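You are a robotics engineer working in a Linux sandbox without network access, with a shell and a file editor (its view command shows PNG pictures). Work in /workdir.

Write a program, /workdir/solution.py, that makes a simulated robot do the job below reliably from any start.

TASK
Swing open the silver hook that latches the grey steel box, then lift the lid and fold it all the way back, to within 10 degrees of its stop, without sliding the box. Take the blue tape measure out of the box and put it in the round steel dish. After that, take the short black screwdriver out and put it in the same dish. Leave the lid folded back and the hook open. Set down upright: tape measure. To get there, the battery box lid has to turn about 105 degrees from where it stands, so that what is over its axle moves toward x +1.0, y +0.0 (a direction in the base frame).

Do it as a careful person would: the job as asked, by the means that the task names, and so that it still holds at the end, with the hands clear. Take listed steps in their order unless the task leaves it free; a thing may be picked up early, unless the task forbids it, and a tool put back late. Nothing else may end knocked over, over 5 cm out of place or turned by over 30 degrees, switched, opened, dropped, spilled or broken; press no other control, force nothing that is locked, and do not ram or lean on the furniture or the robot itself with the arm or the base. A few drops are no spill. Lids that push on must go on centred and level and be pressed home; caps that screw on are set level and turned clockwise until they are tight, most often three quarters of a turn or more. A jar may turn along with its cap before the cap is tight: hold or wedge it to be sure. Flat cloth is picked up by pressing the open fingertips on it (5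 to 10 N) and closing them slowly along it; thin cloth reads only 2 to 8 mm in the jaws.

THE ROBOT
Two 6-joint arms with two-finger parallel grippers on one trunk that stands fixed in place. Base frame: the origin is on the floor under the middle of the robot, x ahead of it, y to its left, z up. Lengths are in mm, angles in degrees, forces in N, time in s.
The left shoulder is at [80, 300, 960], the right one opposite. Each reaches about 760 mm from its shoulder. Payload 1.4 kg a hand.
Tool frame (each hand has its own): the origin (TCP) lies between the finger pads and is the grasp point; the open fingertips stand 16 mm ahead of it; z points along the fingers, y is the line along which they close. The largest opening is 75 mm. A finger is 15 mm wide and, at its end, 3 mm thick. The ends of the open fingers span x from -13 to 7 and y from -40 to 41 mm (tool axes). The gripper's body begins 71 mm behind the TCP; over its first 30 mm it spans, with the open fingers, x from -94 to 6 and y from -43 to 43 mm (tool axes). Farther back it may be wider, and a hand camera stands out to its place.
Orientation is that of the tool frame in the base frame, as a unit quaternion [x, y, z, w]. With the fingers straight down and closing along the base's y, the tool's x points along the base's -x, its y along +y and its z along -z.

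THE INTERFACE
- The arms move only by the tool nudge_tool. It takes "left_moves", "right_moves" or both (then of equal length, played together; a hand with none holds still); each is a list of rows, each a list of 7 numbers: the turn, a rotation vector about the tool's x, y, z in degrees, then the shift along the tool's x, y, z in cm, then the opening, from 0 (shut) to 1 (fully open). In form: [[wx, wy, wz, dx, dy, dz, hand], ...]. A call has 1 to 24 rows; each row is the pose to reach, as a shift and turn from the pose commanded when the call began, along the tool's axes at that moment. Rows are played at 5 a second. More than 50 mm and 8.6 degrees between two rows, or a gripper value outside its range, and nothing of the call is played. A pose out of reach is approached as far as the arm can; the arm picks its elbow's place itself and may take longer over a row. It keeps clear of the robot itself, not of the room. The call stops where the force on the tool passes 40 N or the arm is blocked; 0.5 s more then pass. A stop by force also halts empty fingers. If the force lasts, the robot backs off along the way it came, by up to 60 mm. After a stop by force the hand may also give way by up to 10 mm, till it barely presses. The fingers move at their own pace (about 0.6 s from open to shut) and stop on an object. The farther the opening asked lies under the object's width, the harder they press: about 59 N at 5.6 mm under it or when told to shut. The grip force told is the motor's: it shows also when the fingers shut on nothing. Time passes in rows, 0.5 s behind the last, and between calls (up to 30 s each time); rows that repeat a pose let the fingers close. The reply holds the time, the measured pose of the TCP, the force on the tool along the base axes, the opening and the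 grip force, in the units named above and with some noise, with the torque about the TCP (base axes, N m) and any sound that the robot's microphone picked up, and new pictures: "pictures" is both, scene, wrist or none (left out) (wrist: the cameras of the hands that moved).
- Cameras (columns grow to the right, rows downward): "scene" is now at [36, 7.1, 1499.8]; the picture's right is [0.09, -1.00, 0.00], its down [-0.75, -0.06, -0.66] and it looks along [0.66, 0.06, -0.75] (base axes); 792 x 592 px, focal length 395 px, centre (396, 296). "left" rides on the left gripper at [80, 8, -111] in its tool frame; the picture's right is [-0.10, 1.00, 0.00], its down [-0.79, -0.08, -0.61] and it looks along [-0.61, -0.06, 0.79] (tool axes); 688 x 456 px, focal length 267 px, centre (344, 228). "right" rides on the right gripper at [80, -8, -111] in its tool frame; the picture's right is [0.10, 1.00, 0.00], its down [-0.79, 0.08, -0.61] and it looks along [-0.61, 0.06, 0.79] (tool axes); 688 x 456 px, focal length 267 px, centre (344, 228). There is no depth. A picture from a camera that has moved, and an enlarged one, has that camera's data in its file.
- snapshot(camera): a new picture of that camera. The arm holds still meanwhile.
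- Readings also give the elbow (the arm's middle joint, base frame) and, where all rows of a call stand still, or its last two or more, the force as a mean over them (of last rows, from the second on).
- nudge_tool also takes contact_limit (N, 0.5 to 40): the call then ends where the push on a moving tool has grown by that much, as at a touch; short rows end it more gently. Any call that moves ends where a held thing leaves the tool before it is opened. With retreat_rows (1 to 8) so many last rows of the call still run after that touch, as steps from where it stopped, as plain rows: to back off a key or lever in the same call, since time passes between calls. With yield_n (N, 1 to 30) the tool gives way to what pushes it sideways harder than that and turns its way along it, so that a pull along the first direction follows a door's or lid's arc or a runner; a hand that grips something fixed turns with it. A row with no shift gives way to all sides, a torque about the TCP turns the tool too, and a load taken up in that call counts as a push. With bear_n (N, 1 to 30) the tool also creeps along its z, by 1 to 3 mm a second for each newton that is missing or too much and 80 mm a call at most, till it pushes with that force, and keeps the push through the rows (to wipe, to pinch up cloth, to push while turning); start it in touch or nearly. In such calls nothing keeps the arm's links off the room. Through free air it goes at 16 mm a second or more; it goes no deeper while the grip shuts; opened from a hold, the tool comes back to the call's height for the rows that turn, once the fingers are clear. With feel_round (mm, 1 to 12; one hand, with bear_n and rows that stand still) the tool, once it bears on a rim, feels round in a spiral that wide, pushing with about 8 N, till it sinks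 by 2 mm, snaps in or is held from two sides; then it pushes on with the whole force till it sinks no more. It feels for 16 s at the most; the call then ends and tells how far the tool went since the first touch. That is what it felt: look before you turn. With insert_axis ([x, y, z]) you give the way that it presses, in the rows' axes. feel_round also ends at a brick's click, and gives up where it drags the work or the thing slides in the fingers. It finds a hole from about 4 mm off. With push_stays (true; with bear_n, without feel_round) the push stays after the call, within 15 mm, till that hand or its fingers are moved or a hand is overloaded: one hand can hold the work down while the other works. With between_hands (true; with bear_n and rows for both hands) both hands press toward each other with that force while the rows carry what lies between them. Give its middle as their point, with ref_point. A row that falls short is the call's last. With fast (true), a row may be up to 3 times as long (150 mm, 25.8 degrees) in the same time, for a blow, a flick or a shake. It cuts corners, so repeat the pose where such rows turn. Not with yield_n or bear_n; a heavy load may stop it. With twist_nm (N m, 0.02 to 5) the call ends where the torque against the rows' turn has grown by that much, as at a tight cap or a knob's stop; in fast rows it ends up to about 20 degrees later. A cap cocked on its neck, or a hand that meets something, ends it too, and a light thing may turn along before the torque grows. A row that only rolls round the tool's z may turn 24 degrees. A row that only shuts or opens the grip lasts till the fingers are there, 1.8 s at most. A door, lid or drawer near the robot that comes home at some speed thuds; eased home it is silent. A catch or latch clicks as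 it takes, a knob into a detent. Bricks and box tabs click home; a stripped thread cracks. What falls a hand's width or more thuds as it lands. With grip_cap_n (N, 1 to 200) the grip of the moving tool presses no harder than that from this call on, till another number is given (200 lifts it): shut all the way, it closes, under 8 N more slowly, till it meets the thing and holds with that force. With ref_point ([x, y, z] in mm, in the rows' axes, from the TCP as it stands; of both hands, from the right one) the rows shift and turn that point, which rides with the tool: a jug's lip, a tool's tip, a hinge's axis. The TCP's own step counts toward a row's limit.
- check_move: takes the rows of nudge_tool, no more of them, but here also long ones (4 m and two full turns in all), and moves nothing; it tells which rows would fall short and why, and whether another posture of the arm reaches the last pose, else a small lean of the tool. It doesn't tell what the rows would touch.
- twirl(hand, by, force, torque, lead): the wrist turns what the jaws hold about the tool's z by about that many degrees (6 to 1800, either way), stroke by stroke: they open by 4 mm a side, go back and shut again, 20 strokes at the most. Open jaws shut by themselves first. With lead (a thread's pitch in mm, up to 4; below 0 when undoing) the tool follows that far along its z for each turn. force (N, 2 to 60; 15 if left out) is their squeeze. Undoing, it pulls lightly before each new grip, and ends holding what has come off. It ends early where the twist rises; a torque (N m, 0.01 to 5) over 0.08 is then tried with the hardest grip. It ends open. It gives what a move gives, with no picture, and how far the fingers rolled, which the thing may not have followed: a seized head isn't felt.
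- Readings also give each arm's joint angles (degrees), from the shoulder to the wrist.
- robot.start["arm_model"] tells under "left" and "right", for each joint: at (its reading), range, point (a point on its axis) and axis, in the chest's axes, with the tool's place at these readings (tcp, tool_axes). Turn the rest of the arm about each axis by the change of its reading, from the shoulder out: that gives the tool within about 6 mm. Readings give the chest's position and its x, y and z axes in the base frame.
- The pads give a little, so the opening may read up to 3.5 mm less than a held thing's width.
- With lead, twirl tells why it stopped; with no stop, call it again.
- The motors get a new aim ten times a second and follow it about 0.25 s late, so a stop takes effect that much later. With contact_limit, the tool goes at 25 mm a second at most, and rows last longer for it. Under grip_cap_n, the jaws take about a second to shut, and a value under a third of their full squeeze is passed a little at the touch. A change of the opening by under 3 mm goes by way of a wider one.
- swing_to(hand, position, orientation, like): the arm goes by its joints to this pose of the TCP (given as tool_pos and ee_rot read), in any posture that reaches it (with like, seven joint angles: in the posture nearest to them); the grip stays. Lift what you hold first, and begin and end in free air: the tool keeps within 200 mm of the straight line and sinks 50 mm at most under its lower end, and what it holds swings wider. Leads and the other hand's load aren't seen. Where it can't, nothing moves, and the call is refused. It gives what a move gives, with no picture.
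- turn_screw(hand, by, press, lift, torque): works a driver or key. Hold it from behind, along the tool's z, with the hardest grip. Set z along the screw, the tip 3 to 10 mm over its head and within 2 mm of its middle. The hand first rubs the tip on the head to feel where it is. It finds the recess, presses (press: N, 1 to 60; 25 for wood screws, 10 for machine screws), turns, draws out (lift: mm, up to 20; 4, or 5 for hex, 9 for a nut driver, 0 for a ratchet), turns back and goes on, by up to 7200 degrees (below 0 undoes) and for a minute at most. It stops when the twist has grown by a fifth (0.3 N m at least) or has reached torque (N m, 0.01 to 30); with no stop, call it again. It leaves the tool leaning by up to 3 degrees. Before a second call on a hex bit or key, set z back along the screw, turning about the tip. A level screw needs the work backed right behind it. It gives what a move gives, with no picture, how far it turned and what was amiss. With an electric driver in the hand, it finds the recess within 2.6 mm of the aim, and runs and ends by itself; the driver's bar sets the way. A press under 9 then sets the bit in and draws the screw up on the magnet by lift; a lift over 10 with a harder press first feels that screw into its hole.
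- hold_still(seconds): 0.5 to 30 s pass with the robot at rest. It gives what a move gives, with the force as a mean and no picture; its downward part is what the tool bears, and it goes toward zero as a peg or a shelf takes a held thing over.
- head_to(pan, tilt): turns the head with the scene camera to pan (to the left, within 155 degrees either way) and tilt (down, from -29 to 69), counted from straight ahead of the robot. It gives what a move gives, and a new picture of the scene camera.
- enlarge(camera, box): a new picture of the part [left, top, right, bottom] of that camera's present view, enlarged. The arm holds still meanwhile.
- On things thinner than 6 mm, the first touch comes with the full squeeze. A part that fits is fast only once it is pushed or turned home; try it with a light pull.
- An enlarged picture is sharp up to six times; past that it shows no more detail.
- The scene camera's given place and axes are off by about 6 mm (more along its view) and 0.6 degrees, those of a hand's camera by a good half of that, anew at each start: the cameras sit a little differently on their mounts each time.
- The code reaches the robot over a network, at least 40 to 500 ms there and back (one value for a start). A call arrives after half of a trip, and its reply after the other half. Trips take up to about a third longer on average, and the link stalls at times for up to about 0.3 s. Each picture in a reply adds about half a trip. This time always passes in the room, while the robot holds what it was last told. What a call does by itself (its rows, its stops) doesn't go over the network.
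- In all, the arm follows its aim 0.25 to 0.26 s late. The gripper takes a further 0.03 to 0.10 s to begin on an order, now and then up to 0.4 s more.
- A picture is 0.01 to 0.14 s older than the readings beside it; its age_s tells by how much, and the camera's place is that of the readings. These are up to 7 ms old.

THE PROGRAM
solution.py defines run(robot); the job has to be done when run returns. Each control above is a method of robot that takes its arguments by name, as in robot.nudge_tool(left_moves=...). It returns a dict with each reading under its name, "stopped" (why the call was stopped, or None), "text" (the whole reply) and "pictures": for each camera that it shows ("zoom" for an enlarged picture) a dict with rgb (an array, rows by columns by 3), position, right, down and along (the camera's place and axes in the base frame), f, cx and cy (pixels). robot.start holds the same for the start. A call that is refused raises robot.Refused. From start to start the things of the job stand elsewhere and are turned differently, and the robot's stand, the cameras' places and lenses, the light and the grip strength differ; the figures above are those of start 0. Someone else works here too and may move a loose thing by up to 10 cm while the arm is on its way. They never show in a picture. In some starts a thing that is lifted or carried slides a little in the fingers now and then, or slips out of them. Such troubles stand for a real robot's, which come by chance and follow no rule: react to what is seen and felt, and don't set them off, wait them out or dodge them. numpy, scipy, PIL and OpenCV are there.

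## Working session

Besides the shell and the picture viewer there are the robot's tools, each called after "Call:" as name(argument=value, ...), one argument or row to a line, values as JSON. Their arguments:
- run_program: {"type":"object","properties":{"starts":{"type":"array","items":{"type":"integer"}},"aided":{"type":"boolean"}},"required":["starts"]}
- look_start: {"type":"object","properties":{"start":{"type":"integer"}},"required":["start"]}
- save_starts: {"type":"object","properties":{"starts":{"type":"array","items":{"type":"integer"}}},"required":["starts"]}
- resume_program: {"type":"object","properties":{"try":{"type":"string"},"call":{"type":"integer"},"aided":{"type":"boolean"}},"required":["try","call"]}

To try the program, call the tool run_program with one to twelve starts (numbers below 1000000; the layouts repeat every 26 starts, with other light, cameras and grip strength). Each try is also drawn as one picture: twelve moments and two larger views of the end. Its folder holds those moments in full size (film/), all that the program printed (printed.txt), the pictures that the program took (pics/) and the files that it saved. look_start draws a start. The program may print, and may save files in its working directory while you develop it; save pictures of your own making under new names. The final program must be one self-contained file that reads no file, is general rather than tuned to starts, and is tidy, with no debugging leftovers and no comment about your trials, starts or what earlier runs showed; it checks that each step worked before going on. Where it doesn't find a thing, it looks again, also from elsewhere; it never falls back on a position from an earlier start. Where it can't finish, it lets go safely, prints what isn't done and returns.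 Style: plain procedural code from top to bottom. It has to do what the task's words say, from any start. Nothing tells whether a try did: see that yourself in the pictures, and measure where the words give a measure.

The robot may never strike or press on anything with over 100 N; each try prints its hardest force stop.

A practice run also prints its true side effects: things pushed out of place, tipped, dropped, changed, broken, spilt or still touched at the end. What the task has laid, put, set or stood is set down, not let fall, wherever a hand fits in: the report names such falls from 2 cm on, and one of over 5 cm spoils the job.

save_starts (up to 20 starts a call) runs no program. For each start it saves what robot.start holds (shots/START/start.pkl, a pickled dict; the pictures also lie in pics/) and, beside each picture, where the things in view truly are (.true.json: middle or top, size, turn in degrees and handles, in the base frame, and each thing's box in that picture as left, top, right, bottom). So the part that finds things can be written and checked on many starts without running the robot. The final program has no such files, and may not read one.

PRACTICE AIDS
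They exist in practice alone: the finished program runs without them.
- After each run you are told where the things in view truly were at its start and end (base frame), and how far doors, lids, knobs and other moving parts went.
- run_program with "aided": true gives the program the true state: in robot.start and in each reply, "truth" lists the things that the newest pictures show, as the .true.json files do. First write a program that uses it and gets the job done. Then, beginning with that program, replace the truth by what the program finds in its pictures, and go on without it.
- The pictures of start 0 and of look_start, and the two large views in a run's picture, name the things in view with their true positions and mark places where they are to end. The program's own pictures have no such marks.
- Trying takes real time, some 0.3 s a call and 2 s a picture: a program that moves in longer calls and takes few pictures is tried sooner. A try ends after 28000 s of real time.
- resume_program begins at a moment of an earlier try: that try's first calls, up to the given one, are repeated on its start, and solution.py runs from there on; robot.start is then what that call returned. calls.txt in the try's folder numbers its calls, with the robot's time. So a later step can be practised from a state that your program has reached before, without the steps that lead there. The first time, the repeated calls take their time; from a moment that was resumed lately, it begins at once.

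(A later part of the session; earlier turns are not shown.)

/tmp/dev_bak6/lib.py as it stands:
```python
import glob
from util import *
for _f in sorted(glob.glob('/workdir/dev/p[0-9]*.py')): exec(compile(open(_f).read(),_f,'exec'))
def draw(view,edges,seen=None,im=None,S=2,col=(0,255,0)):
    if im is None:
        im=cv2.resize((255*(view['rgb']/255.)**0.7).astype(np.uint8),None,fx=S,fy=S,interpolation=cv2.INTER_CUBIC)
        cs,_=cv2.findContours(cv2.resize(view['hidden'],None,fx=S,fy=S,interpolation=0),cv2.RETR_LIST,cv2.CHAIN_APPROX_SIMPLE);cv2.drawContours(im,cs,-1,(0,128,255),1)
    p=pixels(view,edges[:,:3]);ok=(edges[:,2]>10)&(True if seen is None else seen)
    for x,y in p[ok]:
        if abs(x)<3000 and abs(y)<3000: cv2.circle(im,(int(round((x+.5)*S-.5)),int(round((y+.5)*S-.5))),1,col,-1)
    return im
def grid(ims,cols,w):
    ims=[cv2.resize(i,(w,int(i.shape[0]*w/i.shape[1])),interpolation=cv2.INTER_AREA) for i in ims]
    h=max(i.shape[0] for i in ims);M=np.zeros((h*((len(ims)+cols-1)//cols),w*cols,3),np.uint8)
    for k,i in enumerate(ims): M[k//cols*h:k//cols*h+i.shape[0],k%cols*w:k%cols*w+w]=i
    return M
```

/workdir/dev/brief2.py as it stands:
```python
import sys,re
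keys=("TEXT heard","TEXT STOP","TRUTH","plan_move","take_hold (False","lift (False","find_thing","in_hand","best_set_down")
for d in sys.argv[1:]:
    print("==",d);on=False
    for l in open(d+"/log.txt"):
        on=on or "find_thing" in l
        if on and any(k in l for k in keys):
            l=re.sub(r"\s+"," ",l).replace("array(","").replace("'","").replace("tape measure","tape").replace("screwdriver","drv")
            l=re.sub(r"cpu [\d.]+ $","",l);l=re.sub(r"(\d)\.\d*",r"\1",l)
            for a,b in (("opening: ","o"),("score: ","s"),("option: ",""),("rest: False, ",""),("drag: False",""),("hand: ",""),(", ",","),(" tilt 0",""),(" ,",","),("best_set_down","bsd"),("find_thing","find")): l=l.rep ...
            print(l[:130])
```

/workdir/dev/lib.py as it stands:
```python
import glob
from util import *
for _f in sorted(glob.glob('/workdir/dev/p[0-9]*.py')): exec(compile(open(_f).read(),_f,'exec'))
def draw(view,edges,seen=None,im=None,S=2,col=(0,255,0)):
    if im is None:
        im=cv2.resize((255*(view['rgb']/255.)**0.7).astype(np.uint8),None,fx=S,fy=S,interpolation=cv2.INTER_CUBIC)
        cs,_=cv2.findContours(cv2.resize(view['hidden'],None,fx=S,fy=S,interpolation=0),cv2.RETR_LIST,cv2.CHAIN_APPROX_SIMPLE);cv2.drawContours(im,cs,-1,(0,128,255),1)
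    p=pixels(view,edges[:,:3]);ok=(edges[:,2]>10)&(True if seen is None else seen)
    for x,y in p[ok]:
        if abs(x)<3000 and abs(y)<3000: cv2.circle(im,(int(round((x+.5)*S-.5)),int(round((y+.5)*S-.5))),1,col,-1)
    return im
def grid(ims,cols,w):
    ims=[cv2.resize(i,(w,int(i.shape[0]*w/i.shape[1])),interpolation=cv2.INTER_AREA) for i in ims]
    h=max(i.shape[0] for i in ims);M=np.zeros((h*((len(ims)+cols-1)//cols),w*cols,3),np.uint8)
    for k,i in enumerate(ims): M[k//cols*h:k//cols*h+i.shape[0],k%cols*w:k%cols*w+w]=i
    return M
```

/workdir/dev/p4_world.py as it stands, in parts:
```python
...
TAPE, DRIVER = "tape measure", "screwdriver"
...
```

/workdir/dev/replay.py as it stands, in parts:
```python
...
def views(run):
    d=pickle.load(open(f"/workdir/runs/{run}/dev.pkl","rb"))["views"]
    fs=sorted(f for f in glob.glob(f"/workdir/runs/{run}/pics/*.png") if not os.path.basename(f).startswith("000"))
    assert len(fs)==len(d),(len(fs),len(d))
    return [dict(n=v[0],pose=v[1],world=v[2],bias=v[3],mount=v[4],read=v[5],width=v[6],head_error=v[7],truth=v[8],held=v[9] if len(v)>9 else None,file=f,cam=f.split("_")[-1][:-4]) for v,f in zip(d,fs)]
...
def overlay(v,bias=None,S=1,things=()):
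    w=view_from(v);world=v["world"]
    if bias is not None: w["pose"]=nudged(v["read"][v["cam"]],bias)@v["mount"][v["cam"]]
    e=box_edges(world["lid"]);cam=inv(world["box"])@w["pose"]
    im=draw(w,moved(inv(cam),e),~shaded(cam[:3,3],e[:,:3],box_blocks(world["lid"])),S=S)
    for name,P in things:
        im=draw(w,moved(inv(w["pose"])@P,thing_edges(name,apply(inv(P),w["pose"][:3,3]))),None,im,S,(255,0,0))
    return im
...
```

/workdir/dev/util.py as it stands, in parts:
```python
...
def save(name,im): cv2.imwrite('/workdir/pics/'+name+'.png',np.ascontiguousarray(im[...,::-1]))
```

Call:
run_program(
  starts=[105,107,108,109,110,111,112,114,115,116,117,121],
  aided=true,
)

```text
start 105: the program ran to its end; ended at 331 s after 141 calls; force stops 0; side effects: none; picture: runs/019_start105/film.png
truly, at the start (base frame, mm): battery box hook middle [401.0, -7.0, 880.0], turned to 0.0 degrees (shut 0.0, open 70.0); battery box lid middle [508.0, 1.0, 904.0], turned to -0.0 degrees (shut 0.0, open 105.0); steel parts dish middle [514.0, -420.0, 781.0], turned -12.0 degrees; sanding block middle [480.0, 350.0, 775.0], turned -90.0 degrees; marker pen middle [668.0, -340.0, 769.0], turned -87.0 degrees; 4 mm hex key middle [680.0, 185.0, 762.0], turned -70.0 degrees; steel battery box middle [510.0, 0.0, 821.0], turned -90.0 degrees; grey propeller middle [722.0, -350.0, 765.0], turned -84.0 degrees; orange propeller middle [782.0, -345.0, 765.0], turned -94.0 degrees; big battery middle [780.0, 420.0, 781.0], turned 148.0 degrees; small battery middle [735.0, 70.0, 778.0], turned 178.0 degrees; cell checker middle [732.0, -60.0, 773.0], turned -82.0 degrees; spinner nut middle [752.0, 561.0, 874.0], turned -134.0 degrees; black propeller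 middle [761.0, 553.0, 874.0], turned -134.0 degrees; logger's USB plug middle [807.0, 201.0, 764.0], turned 96.0 degrees; motor bell middle [777.0, 537.0, 874.0], turned to 0.0 degrees (shut 0.0, open 360.0)
truly, at the end (base frame, mm): battery box hook middle [401.0, -26.0, 857.0], turned to 70.0 degrees (shut 0.0, open 70.0); battery box lid middle [658.0, 1.0, 980.0], turned to 105.0 degrees (shut 0.0, open 105.0); tape measure middle [539.0, -397.0, 807.0], turned 136.0 degrees; dish top [514.0, -420.0, 774.0], turned -12.0 degrees; stubby screwdriver middle [503.0, -414.0, 790.0], turned 100.0 degrees; steel parts dish middle [514.0, -420.0, 781.0], turned -12.0 degrees
truly, parts that move: battery box hook turns from 0 (shut) to 70 (open) degrees: 0 at the start, 0 to 70 on the way, 70 at the end; battery box lid turns from 0 (shut) to 105 (open) degrees: -0 at the start, -0 to 105 on the way, 105 at the end; motor bell turns from 0 (shut) to 360 (open) degrees: 0 at the start, 0 to 0 on the way, 0 at the end; cell key slides from 0 (shut) to 2 (open) mm: -0 at the start, -0 to -0 on the way, -0 at the end
Done: hook open, lid folded back, tape measure and screwdriver in the dish.

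start 107: the program ran to its end; ended at 301 s after 141 calls; force stops 0; side effects: none; picture: runs/019_start107/film.png
truly, at the start (base frame, mm): battery box hook middle [501.0, -7.0, 880.0], turned to 0.0 degrees (shut 0.0, open 70.0); battery box lid middle [608.0, 1.0, 904.0], turned to -0.0 degrees (shut 0.0, open 105.0); steel parts dish middle [591.0, -447.0, 781.0], turned -160.0 degrees; sanding block middle [580.0, 350.0, 775.0], turned -90.0 degrees; steel battery box middle [610.0, 0.0, 821.0], turned -90.0 degrees; marker pen middle [768.0, -340.0, 769.0], turned -87.0 degrees; 4 mm hex key middle [780.0, 185.0, 762.0], turned -70.0 degrees; grey propeller middle [822.0, -350.0, 765.0], turned -84.0 degrees
truly, at the end (base frame, mm): battery box hook middle [501.0, -26.0, 857.0], turned to 70.0 degrees (shut 0.0, open 70.0); battery box lid middle [758.0, 1.0, 980.0], turned to 105.0 degrees (shut 0.0, open 105.0); tape measure middle [558.0, -457.0, 807.0], turned 106.0 degrees; stubby screwdriver middle [603.0, -433.0, 790.0], turned 151.0 degrees; steel parts dish middle [591.0, -447.0, 781.0], turned -160.0 degrees
truly, parts that move: battery box hook turns from 0 (shut) to 70 (open) degrees: 0 at the start, 0 to 70 on the way, 70 at the end; battery box lid turns from 0 (shut) to 105 (open) degrees: -0 at the start, -0 to 105 on the way, 105 at the end; motor bell turns from 0 (shut) to 360 (open) degrees: 0 at the start, 0 to 0 on the way, 0 at the end; cell key slides from 0 (shut) to 2 (open) mm: -0 at the start, -0 to -0 on the way, -0 at the end
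Done: hook open, lid folded back, tape measure and screwdriver in the dish.

start 108: the program ran to its end; ended at 358 s after 139 calls; force stops 0; side effects: none; picture: runs/019_start108/film.png
truly, at the start (base frame, mm): battery box hook middle [491.0, 65.0, 880.0], turned to 0.0 degrees (shut 0.0, open 70.0); battery box lid middle [573.0, -5.0, 904.0], turned to -0.0 degrees (shut 0.0, open 105.0); tape measure middle [530.0, -35.0, 797.0], turned -135.0 degrees; dish top [346.0, -270.0, 774.0], turned 33.0 degrees; steel parts dish middle [346.0, -270.0, 781.0], turned 33.0 degrees; marker pen middle [444.0, -359.0, 769.0], turned -132.0 degrees; grey propeller middle [475.0, -404.0, 765.0], turned -129.0 degrees; orange propeller middle [521.0, -443.0, 765.0], turned -139.0 degrees; washer middle [487.0, -555.0, 761.0], turned -135.0 degrees; cell key middle [677.0, -199.0, 783.0], slid to -0.0 (shut 0.0, open 2.0); washer middle [521.0, -571.0, 761.0], turned -135.0 degrees; cell checker middle [687.0, -207.0, 773.0], turned -127.0 degrees; steel battery box middle [573.0, -7.0, 821.0], turned -135.0 degrees; charger's balance board middle [742.0, -339.0, 772.0], turned -145.0 degrees; balance board lead middle [740.0, -422.0, 770.0]; fireproof charging slab top [788.0, -301.0, 766.0], turned -135.0 degrees
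truly, at the end (base frame, mm): battery box hook middle [478.0, 52.0, 857.0], turned to 70.0 degrees (shut 0.0, open 70.0); battery box lid middle [678.0, -111.0, 980.0], turned to 105.0 degrees (shut 0.0, open 105.0); tape measure middle [362.0, -241.0, 807.0], turned 150.0 degrees; dish top [347.0, -270.0, 774.0], turned 33.0 degrees; stubby screwdriver middle [328.0, -266.0, 790.0], turned 107.0 degrees; steel parts dish middle [347.0, -270.0, 781.0], turned 33.0 degrees
truly, parts that move: battery box hook turns from 0 (shut) to 70 (open) degrees: 0 at the start, 0 to 70 on the way, 70 at the end; battery box lid turns from 0 (shut) to 105 (open) degrees: -0 at the start, -0 to 105 on the way, 105 at the end; cell key slides from 0 (shut) to 2 (open) mm: -0 at the start, -0 to -0 on the way, -0 at the end; start key slides from 0 (shut) to 2 (open) mm: -0 at the start, -0 to -0 on the way, -0 at the end; current dial turns from 0 (shut) to 120 (open) degrees: 0 at the start, 0 to 0 on the way, 0 at the end
Done: hook open, lid folded back, tape measure and screwdriver in the dish.

start 109: the program ran to its end; ended at 355 s after 167 calls; force stops 0; side effects: none; picture: runs/019_start109/film.png
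truly, at the start (base frame, mm): battery box hook middle [401.0, -207.0, 880.0], turned to 0.0 degrees (shut 0.0, open 70.0); battery box lid middle [508.0, -199.0, 904.0], turned to -0.0 degrees (shut 0.0, open 105.0); dish top [432.0, -565.0, 774.0], turned 170.0 degrees; steel parts dish middle [432.0, -565.0, 781.0], turned 170.0 degrees; sanding block middle [480.0, 150.0, 775.0], turned -90.0 degrees; steel battery box middle [510.0, -200.0, 821.0], turned -90.0 degrees; black propeller middle [761.0, 353.0, 874.0], turned -134.0 degrees; motor bell middle [777.0, 337.0, 874.0], turned to 0.0 degrees (shut 0.0, open 360.0); big battery middle [780.0, 220.0, 781.0], turned 148.0 degrees; cell checker middle [732.0, -260.0, 773.0], turned -82.0 degrees; 4 mm hex key middle [680.0, -15.0, 762.0], turned -70.0 degrees; marker pen middle [668.0, -540.0, 769.0], turned -87.0 degrees
truly, at the end (base frame, mm): battery box hook middle [401.0, -226.0, 857.0], turned to 70.0 degrees (shut 0.0, open 70.0); battery box lid middle [658.0, -199.0, 980.0], turned to 105.0 degrees (shut 0.0, open 105.0); tape measure middle [434.0, -598.0, 807.0], turned 0.0 degrees; dish top [432.0, -565.0, 774.0], turned 170.0 degrees; stubby screwdriver middle [421.0, -555.0, 790.0], turned -149.0 degrees; steel parts dish middle [432.0, -565.0, 781.0], turned 170.0 degrees
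truly, parts that move: battery box hook turns from 0 (shut) to 70 (open) degrees: 0 at the start, 0 to 70 on the way, 70 at the end; battery box lid turns from 0 (shut) to 105 (open) degrees: -0 at the start, -0 to 105 on the way, 105 at the end; motor bell turns from 0 (shut) to 360 (open) degrees: 0 at the start, 0 to 0 on the way, 0 at the end; cell key slides from 0 (shut) to 2 (open) mm: -0 at the start, -0 to -0 on the way, -0 at the end
Done: hook open, lid folded back, tape measure and screwdriver in the dish.

start 110: the program ran to its end; ended at 265 s after 133 calls; force stops 0; side effects: none; picture: runs/019_start110/film.png
truly, at the start (base frame, mm): battery box hook middle [360.0, -75.0, 880.0], turned to 0.0 degrees (shut 0.0, open 70.0); battery box lid middle [429.0, 7.0, 904.0], turned to -0.0 degrees (shut 0.0, open 105.0); tape measure middle [459.0, -36.0, 797.0], turned -45.0 degrees; dish top [629.0, -306.0, 774.0], turned -107.0 degrees; steel parts dish middle [629.0, -306.0, 781.0], turned -107.0 degrees; 4 mm hex key middle [421.0, 258.0, 762.0], turned -25.0 degrees; small screw middle [477.0, 278.0, 762.0], turned -25.0 degrees; small screw middle [500.0, 307.0, 762.0], turned 30.0 degrees; small screw middle [510.0, 280.0, 762.0], turned 85.0 degrees; logger's USB plug middle [499.0, 359.0, 764.0], turned 141.0 degrees; small battery middle [541.0, 216.0, 778.0], turned -137.0 degrees; balance wire middle [584.0, 282.0, 776.0]; balance wire middle [585.0, 281.0, 773.0]; big battery middle [325.0, 495.0, 781.0], turned -167.0 degrees; small battery's balance plug middle [602.0, 311.0, 769.0], turned -35.0 degrees; battery lead middle [621.0, 269.0, 774.0]
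truly, at the end (base frame, mm): battery box hook middle [373.0, -88.0, 857.0], turned to 68.5 degrees (shut 0.0, open 70.0); battery box lid middle [535.0, 113.0, 980.0], turned to 105.0 degrees (shut 0.0, open 105.0); tape measure middle [648.0, -334.0, 807.0], turned 32.0 degrees; dish top [629.0, -306.0, 774.0], turned -106.0 degrees; stubby screwdriver middle [617.0, -304.0, 790.0], turned -125.0 degrees; steel parts dish middle [629.0, -306.0, 781.0], turned -106.0 degrees
truly, parts that move: battery box hook turns from 0 (shut) to 70 (open) degrees: 0 at the start, 0 to 69.9 on the way, 68.5 at the end; battery box lid turns from 0 (shut) to 105 (open) degrees: -0 at the start, -0 to 105 on the way, 105 at the end; motor bell turns from 0 (shut) to 360 (open) degrees: 0 at the start, 0 to 0 on the way, 0 at the end; cell key slides from 0 (shut) to 2 (open) mm: -0 at the start, -0 to -0 on the way, -0 at the end
Done: hook open, lid folded back, tape measure and screwdriver in the dish.

start 111: the program ran to its end; ended at 323 s after 139 calls; force stops 0; side effects: none; picture: runs/019_start111/film.png
truly, at the start (base frame, mm): battery box hook middle [491.0, 65.0, 880.0], turned to 0.0 degrees (shut 0.0, open 70.0); battery box lid middle [573.0, -5.0, 904.0], turned to -0.0 degrees (shut 0.0, open 105.0); tape measure middle [530.0, -35.0, 797.0], turned -135.0 degrees; dish top [263.0, -270.0, 774.0], turned 30.0 degrees; steel parts dish middle [263.0, -270.0, 781.0], turned 30.0 degrees; marker pen middle [444.0, -359.0, 769.0], turned -132.0 degrees; grey propeller middle [475.0, -404.0, 765.0], turned -129.0 degrees; orange propeller middle [521.0, -443.0, 765.0], turned -139.0 degrees; washer middle [487.0, -555.0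, 761.0], turned -135.0 degrees; cell key middle [677.0, -199.0, 783.0], slid to -0.0 (shut 0.0, open 2.0); washer middle [521.0, -571.0, 761.0], turned -135.0 degrees; cell checker middle [687.0, -207.0, 773.0], turned -127.0 degrees; steel battery box middle [573.0, -7.0, 821.0], turned -135.0 degrees; charger's balance board middle [742.0, -339.0, 772.0], turned -145.0 degrees; balance board lead middle [740.0, -422.0, 770.0]; fireproof charging slab top [788.0, -301.0, 766.0], turned -135.0 degrees
truly, at the end (base frame, mm): battery box hook middle [478.0, 52.0, 857.0], turned to 70.0 degrees (shut 0.0, open 70.0); battery box lid middle [678.0, -111.0, 980.0], turned to 105.0 degrees (shut 0.0, open 105.0); tape measure middle [288.0, -292.0, 807.0], turned -135.0 degrees; dish top [263.0, -270.0, 774.0], turned 30.0 degrees; stubby screwdriver middle [236.0, -278.0, 790.0], turned -89.0 degrees; steel parts dish middle [263.0, -270.0, 781.0], turned 30.0 degrees
truly, parts that move: battery box hook turns from 0 (shut) to 70 (open) degrees: 0 at the start, 0 to 70 on the way, 70 at the end; battery box lid turns from 0 (shut) to 105 (open) degrees: -0 at the start, -0 to 105 on the way, 105 at the end; cell key slides from 0 (shut) to 2 (open) mm: -0 at the start, -0 to -0 on the way, -0 at the end
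Done: hook open, lid folded back, tape measure and screwdriver in the dish.

start 112: the program ran to its end; ended at 275 s after 140 calls; force stops 0; side effects: none; picture: runs/019_start112/film.png
truly, at the start (base frame, mm): battery box hook middle [430.0, -4.0, 880.0], turned to 0.0 degrees (shut 0.0, open 70.0); battery box lid middle [500.0, 78.0, 904.0], turned to -0.0 degrees (shut 0.0, open 105.0); dish top [704.0, -231.0, 774.0], turned -141.0 degrees; steel parts dish middle [704.0, -231.0, 781.0], turned -141.0 degrees; sanding block middle [233.0, 304.0, 775.0], turned -45.0 degrees; 4 mm hex key middle [491.0, 329.0, 762.0], turned -25.0 degrees; big battery middle [396.0, 566.0, 781.0], turned -167.0 degrees; steel battery box middle [502.0, 78.0, 821.0], turned -45.0 degrees; logger's USB plug middle [570.0, 430.0, 764.0], turned 141.0 degrees; small battery middle [612.0, 286.0, 778.0], turned -137.0 degrees; black propeller middle [288.0, 646.0, 874.0], turned -89.0 degrees; balance wire middle [485.0, 602.0, 780.0]; balance wire middle [485.0, 602.0, 778.0]; battery lead middle [518.0, 595.0, 774.0]; battery lead middle [513.0, 600.0, 774.0]; controller board middle [426.0, 642.0, 784.0], turned 16.0 degrees
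truly, at the end (base frame, mm): battery box hook middle [443.0, -17.0, 857.0], turned to 70.0 degrees (shut 0.0, open 70.0); battery box lid middle [606.0, 183.0, 980.0], turned to 105.0 degrees (shut 0.0, open 105.0); tape measure middle [722.0, -258.0, 807.0], turned 29.0 degrees; dish top [704.0, -231.0, 774.0], turned -141.0 degrees; stubby screwdriver middle [686.0, -226.0, 790.0], turned -111.0 degrees; steel parts dish middle [704.0, -231.0, 781.0], turned -141.0 degrees
truly, parts that move: battery box hook turns from 0 (shut) to 70 (open) degrees: 0 at the start, 0 to 70 on the way, 70 at the end; battery box lid turns from 0 (shut) to 105 (open) degrees: -0 at the start, -0 to 105 on the way, 105 at the end
Done: hook open, lid folded back, tape measure and screwdriver in the dish.

start 114: the program ran to its end; ended at 277 s after 139 calls; force stops 0; side effects: none; picture: runs/019_start114/film.png
truly, at the start (base frame, mm): battery box hook middle [491.0, 65.0, 880.0], turned to 0.0 degrees (shut 0.0, open 70.0); battery box lid middle [573.0, -5.0, 904.0], turned to -0.0 degrees (shut 0.0, open 105.0); tape measure middle [530.0, -35.0, 797.0], turned -135.0 degrees; dish top [378.0, -253.0, 774.0], turned 147.0 degrees; steel parts dish middle [378.0, -253.0, 781.0], turned 147.0 degrees; marker pen middle [444.0, -359.0, 769.0], turned -132.0 degrees; grey propeller middle [475.0, -404.0, 765.0], turned -129.0 degrees; orange propeller middle [521.0, -443.0, 765.0], turned -139.0 degrees; washer middle [487.0, -555.0, 761.0], turned -135.0 degrees; cell key middle [677.0, -199.0, 783.0], slid to -0.0 (shut 0.0, open 2.0); washer middle [521.0, -571.0, 761.0], turned -135.0 degrees; cell checker middle [687.0, -207.0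, 773.0], turned -127.0 degrees; steel battery box middle [573.0, -7.0, 821.0], turned -135.0 degrees; charger's balance board middle [742.0, -339.0, 772.0], turned -145.0 degrees; balance board lead middle [740.0, -422.0, 770.0]; fireproof charging slab top [788.0, -301.0, 766.0], turned -135.0 degrees
truly, at the end (base frame, mm): battery box hook middle [478.0, 52.0, 858.0], turned to 66.8 degrees (shut 0.0, open 70.0); battery box lid middle [678.0, -111.0, 980.0], turned to 105.0 degrees (shut 0.0, open 105.0); tape measure middle [404.0, -275.0, 807.0], turned -135.0 degrees; dish top [378.0, -253.0, 774.0], turned 146.0 degrees; stubby screwdriver middle [366.0, -236.0, 790.0], turned -130.0 degrees; steel parts dish middle [378.0, -253.0, 781.0], turned 146.0 degrees
truly, parts that move: battery box hook turns from 0 (shut) to 70 (open) degrees: 0 at the start, 0 to 66.8 on the way, 66.8 at the end; battery box lid turns from 0 (shut) to 105 (open) degrees: -0 at the start, -0 to 105 on the way, 105 at the end; cell key slides from 0 (shut) to 2 (open) mm: -0 at the start, -0 to -0 on the way, -0 at the end; current dial turns from 0 (shut) to 120 (open) degrees: 0 at the start, 0 to 0 on the way, 0 at the end
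Done: hook open, lid folded back, tape measure and screwdriver in the dish.

start 115: the program ran to its end; ended at 323 s after 140 calls; force stops 0; side effects: none; picture: runs/019_start115/film.png
truly, at the start (base frame, mm): battery box hook middle [420.0, -6.0, 880.0], turned to 0.0 degrees (shut 0.0, open 70.0); battery box lid middle [502.0, -76.0, 904.0], turned to -0.0 degrees (shut 0.0, open 105.0); dish top [244.0, -330.0, 774.0], turned -113.0 degrees; steel parts dish middle [244.0, -330.0, 781.0], turned -113.0 degrees; marker pen middle [373.0, -430.0, 769.0], turned -132.0 degrees; grey propeller middle [404.0, -475.0, 765.0], turned -129.0 degrees; orange propeller middle [450.0, -514.0, 765.0], turned -139.0 degrees; steel battery box middle [502.0, -78.0, 821.0], turned -135.0 degrees; cell key middle [606.0, -270.0, 783.0], slid to -0.0 (shut 0.0, open 2.0); cell checker middle [616.0, -277.0, 773.0], turned -127.0 degrees; washer middle [416.0, -626.0, 761.0], turned -135.0 degrees; sanding block middle [728.0, 191.0, 775.0], turned -135.0 degrees; washer middle [450.0, -641.0, 761.0], turned -135.0 degrees; charger's balance board middle [671.0, -409.0, 772.0], turned -145.0 degrees; small battery middle [711.0, -187.0, 778.0], turned 133.0 degrees; fireproof charging slab top [718.0, -371.0, 766.0], turned -135.0 degrees
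truly, at the end (base frame, mm): battery box hook middle [407.0, -19.0, 857.0], turned to 69.3 degrees (shut 0.0, open 70.0); battery box lid middle [608.0, -181.0, 980.0], turned to 105.0 degrees (shut 0.0, open 105.0); tape measure middle [269.0, -306.0, 807.0], turned 136.0 degrees; dish top [244.0, -330.0, 774.0], turned -113.0 degrees; stubby screwdriver middle [223.0, -323.0, 790.0], turned 101.0 degrees; steel parts dish middle [244.0, -330.0, 781.0], turned -113.0 degrees
truly, parts that move: battery box hook turns from 0 (shut) to 70 (open) degrees: 0 at the start, 0 to 69.3 on the way, 69.3 at the end; battery box lid turns from 0 (shut) to 105 (open) degrees: -0 at the start, -0 to 105 on the way, 105 at the end; cell key slides from 0 (shut) to 2 (open) mm: -0 at the start, -0 to -0 on the way, -0 at the end
Done: hook open, lid folded back, tape measure and screwdriver in the dish.

start 116: the program ran to its end; ended at 286 s after 139 calls; force stops 0; side effects: none; picture: runs/019_start116/film.png
truly, at the start (base frame, mm): battery box hook middle [491.0, 65.0, 880.0], turned to 0.0 degrees (shut 0.0, open 70.0); battery box lid middle [573.0, -5.0, 904.0], turned to -0.0 degrees (shut 0.0, open 105.0); tape measure middle [530.0, -35.0, 797.0], turned -135.0 degrees; dish top [309.0, -254.0, 774.0], turned 101.0 degrees; steel parts dish middle [309.0, -254.0, 781.0], turned 101.0 degrees; marker pen middle [444.0, -359.0, 769.0], turned -132.0 degrees; grey propeller middle [475.0, -404.0, 765.0], turned -129.0 degrees; orange propeller middle [521.0, -443.0, 765.0], turned -139.0 degrees; washer middle [487.0, -555.0, 761.0], turned -135.0 degrees; cell key middle [677.0, -199.0, 783.0], slid to -0.0 (shut 0.0, open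 2.0); washer middle [521.0, -571.0, 761.0], turned -135.0 degrees; cell checker middle [687.0, -207.0, 773.0], turned -127.0 degrees; steel battery box middle [573.0, -7.0, 821.0], turned -135.0 degrees; charger's balance board middle [742.0, -339.0, 772.0], turned -145.0 degrees; balance board lead middle [740.0, -422.0, 770.0]; fireproof charging slab top [788.0, -301.0, 766.0], turned -135.0 degrees
truly, at the end (base frame, mm): battery box hook middle [478.0, 52.0, 857.0], turned to 70.0 degrees (shut 0.0, open 70.0); battery box lid middle [678.0, -111.0, 980.0], turned to 105.0 degrees (shut 0.0, open 105.0); tape measure middle [333.0, -279.0, 807.0], turned -135.0 degrees; dish top [309.0, -254.0, 774.0], turned 101.0 degrees; stubby screwdriver middle [288.0, -241.0, 790.0], turned -139.0 degrees; steel parts dish middle [309.0, -254.0, 781.0], turned 101.0 degrees
truly, parts that move: battery box hook turns from 0 (shut) to 70 (open) degrees: 0 at the start, 0 to 70 on the way, 70 at the end; battery box lid turns from 0 (shut) to 105 (open) degrees: -0 at the start, -0 to 105 on the way, 105 at the end; cell key slides from 0 (shut) to 2 (open) mm: -0 at the start, -0 to -0 on the way, -0 at the end
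Done: hook open, lid folded back, tape measure and screwdriver in the dish.

start 117: the program ran to its end; ended at 567 s after 242 calls; force stops 0; side effects: none; picture: runs/019_start117/film.png
truly, at the start (base frame, mm): battery box hook middle [401.0, -7.0, 880.0], turned to 0.0 degrees (shut 0.0, open 70.0); battery box lid middle [508.0, 1.0, 904.0], turned to -0.0 degrees (shut 0.0, open 105.0); dish top [443.0, -365.0, 774.0], turned 55.0 degrees; steel parts dish middle [443.0, -365.0, 781.0], turned 55.0 degrees; sanding block middle [480.0, 350.0, 775.0], turned -90.0 degrees; marker pen middle [668.0, -340.0, 769.0], turned -87.0 degrees; 4 mm hex key middle [680.0, 185.0, 762.0], turned -70.0 degrees; steel battery box middle [510.0, 0.0, 821.0], turned -90.0 degrees; grey propeller middle [722.0, -350.0, 765.0], turned -84.0 degrees; orange propeller middle [782.0, -345.0, 765.0], turned -94.0 degrees; big battery middle [780.0, 420.0, 781.0], turned 148.0 degrees; small battery middle [735.0, 70.0, 778.0], turned 178.0 degrees; cell checker middle [732.0, -60.0, 773.0], turned -82.0 degrees; spinner nut middle [752.0, 561.0, 874.0], turned -134.0 degrees; logger's USB plug middle [807.0, 201.0, 764.0], turned 96.0 degrees; black propeller middle [761.0, 553.0, 874.0], turned -134.0 degrees
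truly, at the end (base frame, mm): battery box hook middle [401.0, -26.0, 857.0], turned to 70.0 degrees (shut 0.0, open 70.0); battery box lid middle [658.0, 1.0, 980.0], turned to 105.0 degrees (shut 0.0, open 105.0); tape measure middle [468.0, -341.0, 807.0], turned 134.0 degrees; dish top [443.0, -365.0, 774.0], turned 55.0 degrees; stubby screwdriver middle [395.0, -351.0, 803.0], turned 145.0 degrees; steel parts dish middle [443.0, -365.0, 781.0], turned 55.0 degrees
truly, parts that move: battery box hook turns from 0 (shut) to 70 (open) degrees: 0 at the start, 0 to 70 on the way, 70 at the end; battery box lid turns from 0 (shut) to 105 (open) degrees: -0 at the start, -0 to 105 on the way, 105 at the end; motor bell turns from 0 (shut) to 360 (open) degrees: 0 at the start, 0 to 0 on the way, 0 at the end
Done: hook open, lid folded back, tape measure and screwdriver in the dish.

start 121: the program ran to its end; ended at 568 s after 228 calls; force stops 0; side effects: none; picture: runs/019_start121/film.png
truly, at the start (base frame, mm): battery box hook middle [501.0, 93.0, 880.0], turned to 0.0 degrees (shut 0.0, open 70.0); battery box lid middle [608.0, 101.0, 904.0], turned to -0.0 degrees (shut 0.0, open 105.0); dish top [619.0, -304.0, 774.0], turned -3.0 degrees; steel parts dish middle [619.0, -304.0, 781.0], turned -3.0 degrees; sanding block middle [580.0, 450.0, 775.0], turned -90.0 degrees; steel battery box middle [610.0, 100.0, 821.0], turned -90.0 degrees; marker pen middle [768.0, -240.0, 769.0], turned -87.0 degrees; grey propeller middle [822.0, -250.0, 765.0], turned -84.0 degrees
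truly, at the end (base frame, mm): battery box hook middle [501.0, 74.0, 857.0], turned to 70.0 degrees (shut 0.0, open 70.0); battery box lid middle [758.0, 101.0, 980.0], turned to 105.0 degrees (shut 0.0, open 105.0); tape measure middle [636.0, -334.0, 807.0], turned 29.0 degrees; dish top [619.0, -304.0, 774.0], turned -3.0 degrees; stubby screwdriver middle [624.0, -291.0, 790.0], turned 10.0 degrees; steel parts dish middle [619.0, -304.0, 781.0], turned -3.0 degrees
truly, parts that move: battery box hook turns from 0 (shut) to 70 (open) degrees: 0 at the start, 0 to 70 on the way, 70 at the end; battery box lid turns from 0 (shut) to 105 (open) degrees: -0 at the start, -0 to 105 on the way, 105 at the end; motor bell turns from 0 (shut) to 360 (open) degrees: 0 at the start, 0 to 0 on the way, 0 at the end; cell key slides from 0 (shut) to 2 (open) mm: -0 at the start, -0 to -0 on the way, -0 at the end
Done: hook open, lid folded back, tape measure and screwdriver in the dish.
```

```bash
cd /workdir/runs; python ../dev/brief2.py 019_start117 | tail -n +9 | cut -c1-110; cd ../dev; python - <<'EOF'
from replay import *
V=views("019_start117")
print([(v["n"],v["cam"]) for v in V[-14:]])
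z=[v for v in V if v["cam"]=="zoom"][-2:];h=[v for v in V if v["cam"]=="right"][-3:]
save("a117",grid([overlay(v,things=list(v["world"]["things"].items())) for v in h+z[:1]],2,600))
EOF
```

```text
[118 237s] TRUTH {tape: [-43,-341,774,135] tilt 1} 
[118 237s] plan_move {right,o58,s-9,[180,30,6,0,0,10],} 
[127 262s] TRUTH {stub: [54,36,764,-131]} 
[128 265s] take_hold (False,drv) 
[136 283s] find (drv,([ 80,68,764,47]),sc120)) 
[136 283s] plan_move {right,o46,s-26,[0,50,-12,15,0,8],} 
[137 296s] TEXT STOP nudge_tool stopped in row 1 (right hand): the arm was blocked; the commanded pose is now 
[145 319s] take_hold (False,drv) 
[145 319s] plan_move {right,o46,s-37,[0,50,-18,0,0,6],} 
[159 345s] TRUTH {stub: [24,26,846,-131]} 
[159 345s] bsd {s-6,[-10,0],} [ -68 -378 774 -20] 
[162 356s] TRUTH {stub: [-151,-301,915,141] tilt 39} 
[166 365s] TRUTH {stub: [-116,-348,793,149] tilt 9} 
[166 365s] in_hand SLID drv [ 1 -0 4] [-0 16 -0] 
[166 365s] bsd {s-7,[-10,10],} [ -66 -384 774 -20] 
[168 370s] TRUTH {stub: [-154,-325,919,144] tilt 30} 
[170 376s] TRUTH {stub: [-120,-351,798,151] tilt 11} 
[170 376s] bsd {s-7,[-10,10],} [ -83 -385 774 -30] 
[172 380s] TRUTH {stub: [-160,-314,929,134] tilt 29} 
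[176 390s] TRUTH {stub: [-119,-339,800,141] tilt 12} 
[189 404s] TRUTH {tape: [-43,-341,774,134] tilt 1,stub: [-116,-351,767,145] tilt 24} 
[196 419s] find (drv,None) 
[198 423s] find (drv,None) 
[200 425s] find (drv,None) 
[202 430s] find (drv,None) 
[207 446s] find (drv,None) 
[210 452s] find (drv,None) 
[213 469s] TEXT STOP nudge_tool stopped in row 1 (right hand): the arm was blocked; the commanded pose is now 
[217 478s] find (drv,None) 
[222 491s] find (drv,None) 
[228 516s] find (drv,None) 
[234 539s] find (drv,([-119,-351,774,154]),sc144)) 
[(202, 'zoom'), (207, 'left'), (210, 'left'), (217, 'right'), (220, 'right'), (222, 'right'), (228, 'left'), (234, 'right'), (237, 'scene'), (238, 'zoom'), (239, 'scene'), (240, 'zoom'), (241, 'scene'), (242, 'zoom')]
```

View /workdir/pics/a117.png

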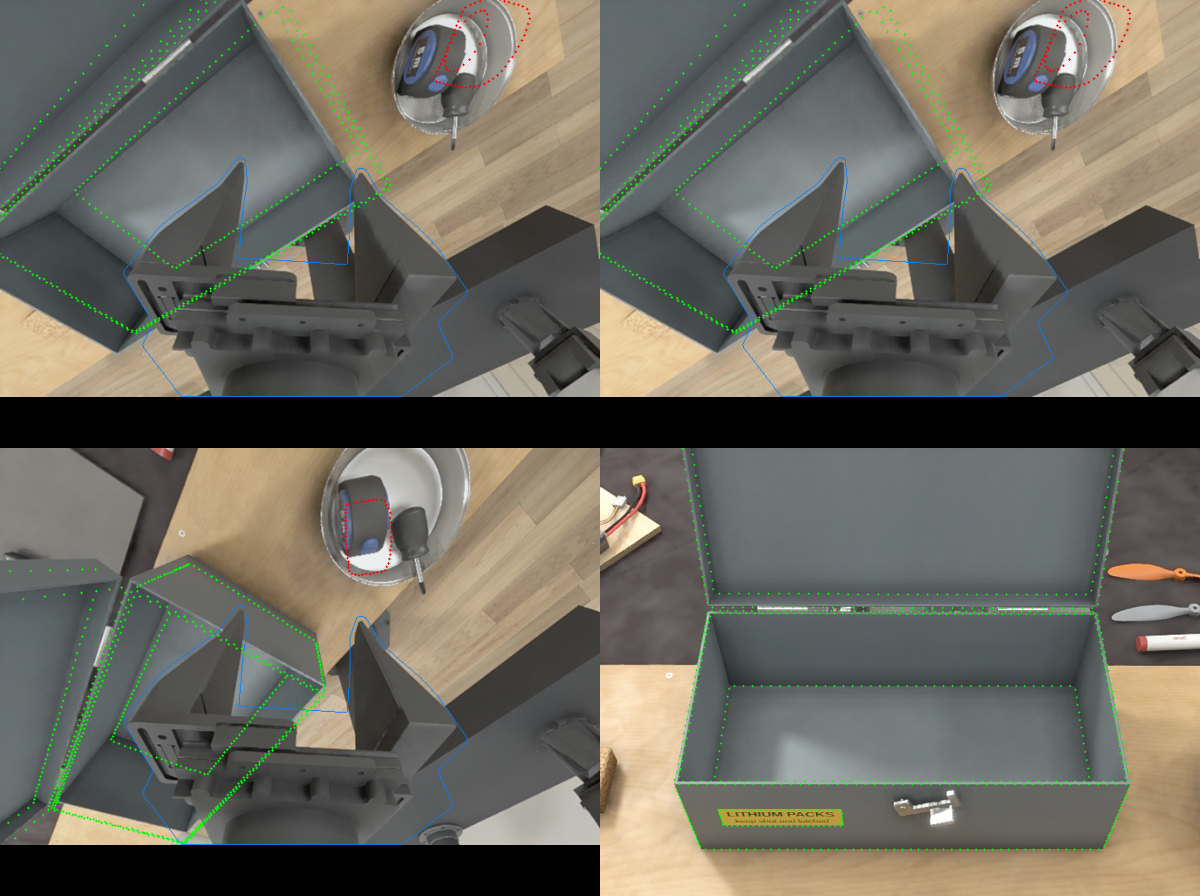

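```bash
cd /workdir/runs; awk -F'[][ ]' '($2>=131 && $2<=134) || ($2>=136 && $2<=145) || ($2>=211 && $2<=215)' 019_start117/log.txt | grep -v " fit \|hand_view" | sed 's/  */ /g; s/cpu 0\..//; s/array//' | cut -c1-135; grep -l "was blocked" 01[6-9]*/log.txt | tr '\n' ' '; grep -E "^ *(133|137|138|212|213)\b" 019_start117/calls.txt | cut -c1-260; cd ../dev;  python - <<'EOF'
from replay import *
V=views("019_start117")
S=[v for v in V if v["n"]==136]+[v for v in V if v["cam"]=="right" and 140<v["n"]<160][:3]
save("a117",grid([overlay(v,things=[(k,P) for k,P in v["world"]["things"].items() if k==DRIVER]) for v in S],2,600))
EOF
```

```text
[131 278s] travel<park r at [-800.7 -614.6 1050.2] lag [ 0.5 -1.9 1.8] F [ 2.7 1.6 -1.4] w 57.4 
[132 279s] face 
[132 279s] find_dish [ -67.8 -357.1 0. ] 
[133 281s] face 
[134 281s] head_view 
[134 281s] find_dish [ -66.3 -357.6 0. ] 
[136 283s] head_view 
[136 283s] fit_thing ('scre', ([ 53. , 35.2, 764.2, -130.3]), 0.73) 
[136 283s] fit_thing ('scre', ([ 80.5, 68. , 764.1, 47.6]), 0.76) 
[136 283s] fit_thing ('scre', ([ 78.7, 68.8, 764.3, 52.4]), 0.73) 
[136 283s] fit_thing ('scre', ([ 53.2, 35. , 764. , -129.8]), 0.73) 
[136 283s] fit_thing ('scre', ([ 52.1, 34.6, 764.5, -130.2]), 0.68) 
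[136 283s] fit_thing ('scre', ([ 79.6, 67.7, 764.3, 47.8]), 0.68) 
[136 283s] fit_thing ('scre', ([ 46.6, 73.9, 764. , -100.2]), 0.27) 
[136 283s] fit_thing ('scre', ([ 53.9, 115.6, 763.8, 72.2]), 0.16) 
[136 283s] find_thing ('screwdriver', (([ 80.5, 68. , 764. , 47.6]), 'sc120')) cpu 2.5
[136 283s] plan_move {'hand': 'right', 'opening': 46.0, 'score': -26.8, 'option': [0.0, 50.0, -12.0, 15.0, 0.0, 8.7], 'rest': False, 'd
[137 296s] TEXT stops so far: 1
[137 296s] TEXT stopped in row 1 (right hand): the arm was blocked; the commanded pose is now the measured one
[137 296s] TEXT STOP nudge_tool 'stopped in row 1 (right hand): the arm was blocked; the commanded pose is now the measured one' right 
[137 296s] set_fingers<take_hold r at [-799.8 -613.8 1046.5] lag [ 1.4 -1.1 -1.9] F [-0.5 -0.3 0.6] w 45.8 STOPPED
[138 297s] TEXT stops so far: 1
[138 297s] free_path 3 
[139 302s] TEXT stops so far: 1
[139 302s] travel<take_hold r at [-257.9 -801.1 1080.4] lag [-4. 3.1 -4. ] F [-3.1 9.9 -8.4] w 45.8 
[140 307s] TEXT stops so far: 1
[140 307s] travel<take_hold r at [ 122. -360.4 1141.4] lag [-0.4 -3.8 4.5] F [-9.6 0.2 -7.5] w 45.8 
[141 312s] TEXT stops so far: 1
[141 312s] travel<take_hold r at [ 10.6 15.3 930.5] lag [ 0.5 -1.7 0.8] F [4.3 2.5 1.4] w 45.8 
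[142 312s] fit_thing ('scre', ([ 82.2, 70.6, 764.7, 47.5]), 0.49) 
[142 312s] fit_thing ('scre', ([ 82.5, 73.6, 764.4, 57.7]), 0.68) 
[142 312s] see_again ('screwdriver', ([ 82.5, 73.6, 764. , 57.7])) 
[142 312s] free_path 3 
[143 318s] TEXT stops so far: 1
[143 318s] travel<take_hold r at [ 47.2 33. 816.8] lag [-0.8 0.1 -8.4] F [ 8.1 4.7 -3.4] w 45.8 
[144 319s] TEXT stops so far: 1
[144 319s] settle<take_hold r at [ 48.1 32.1 823.1] lag [-0.4 0.2 -7.9] F [ 4.6 3.8 -1.3] w 45.8 
[145 319s] fit_thing ('scre', ([ 84.1, 73.6, 764.8, 60.1]), 0.43) 
[145 319s] fit_thing ('scre', ([ 85.6, 75.8, 764.9, 60.5]), 0.64) 
[145 319s] see_again ('screwdriver', ([ 85.6, 75.8, 764. , 60.5])) 
[145 319s] take_hold (False, 'screwdriver') cpu 2.3
[145 319s] plan_move {'hand': 'right', 'opening': 46.0, 'score': -37.7, 'option': [0.0, 50.0, -18.0, 0.0, 0.0, 6.1], 'rest': False, 'dr
[211 462s] TEXT stops so far: 1
[211 462s] travel<park l at [-200.1 685.1 998.3] lag [ 0.3 -0.6 -6.4] F [-3.5 -4.8 -4.8] w 74.9 
[212 467s] TEXT stops so far: 1
[212 467s] travel<park l at [-800.4 591.2 1066.3] lag [1.1 0.5 0.1] F [-4.8 4.6 3.7] w 74.9 
[213 469s] TEXT stops so far: 2
[213 469s] TEXT stopped in row 1 (right hand): the arm was blocked; the commanded pose is now the measured one
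[213 469s] TEXT STOP nudge_tool 'stopped in row 1 (right hand): the arm was blocked; the commanded pose is now the measured one' right 
[213 469s] set_fingers<search_views r at [-805.5 -596.7 1034.3] lag [-0.9 -0.1 -1.1] F [ 0.5 -0.5 0.3] w 75.0 STOPPED
[214 470s] TEXT stops so far: 2
[214 470s] free_path 2 
[215 474s] TEXT stops so far: 2
[215 474s] travel<search_views r at [-341.9 -706.2 991.1] lag [-2.8 4.6 -2.2] F [-2.1 6.1 -4.3] w 75.0 
019_start117/log.txt 133 280.7 s head_to
137 296.5 s nudge_tool
138 297.4 s swing_to
212 467.4 s nudge_tool
213 468.8 s nudge_tool
```

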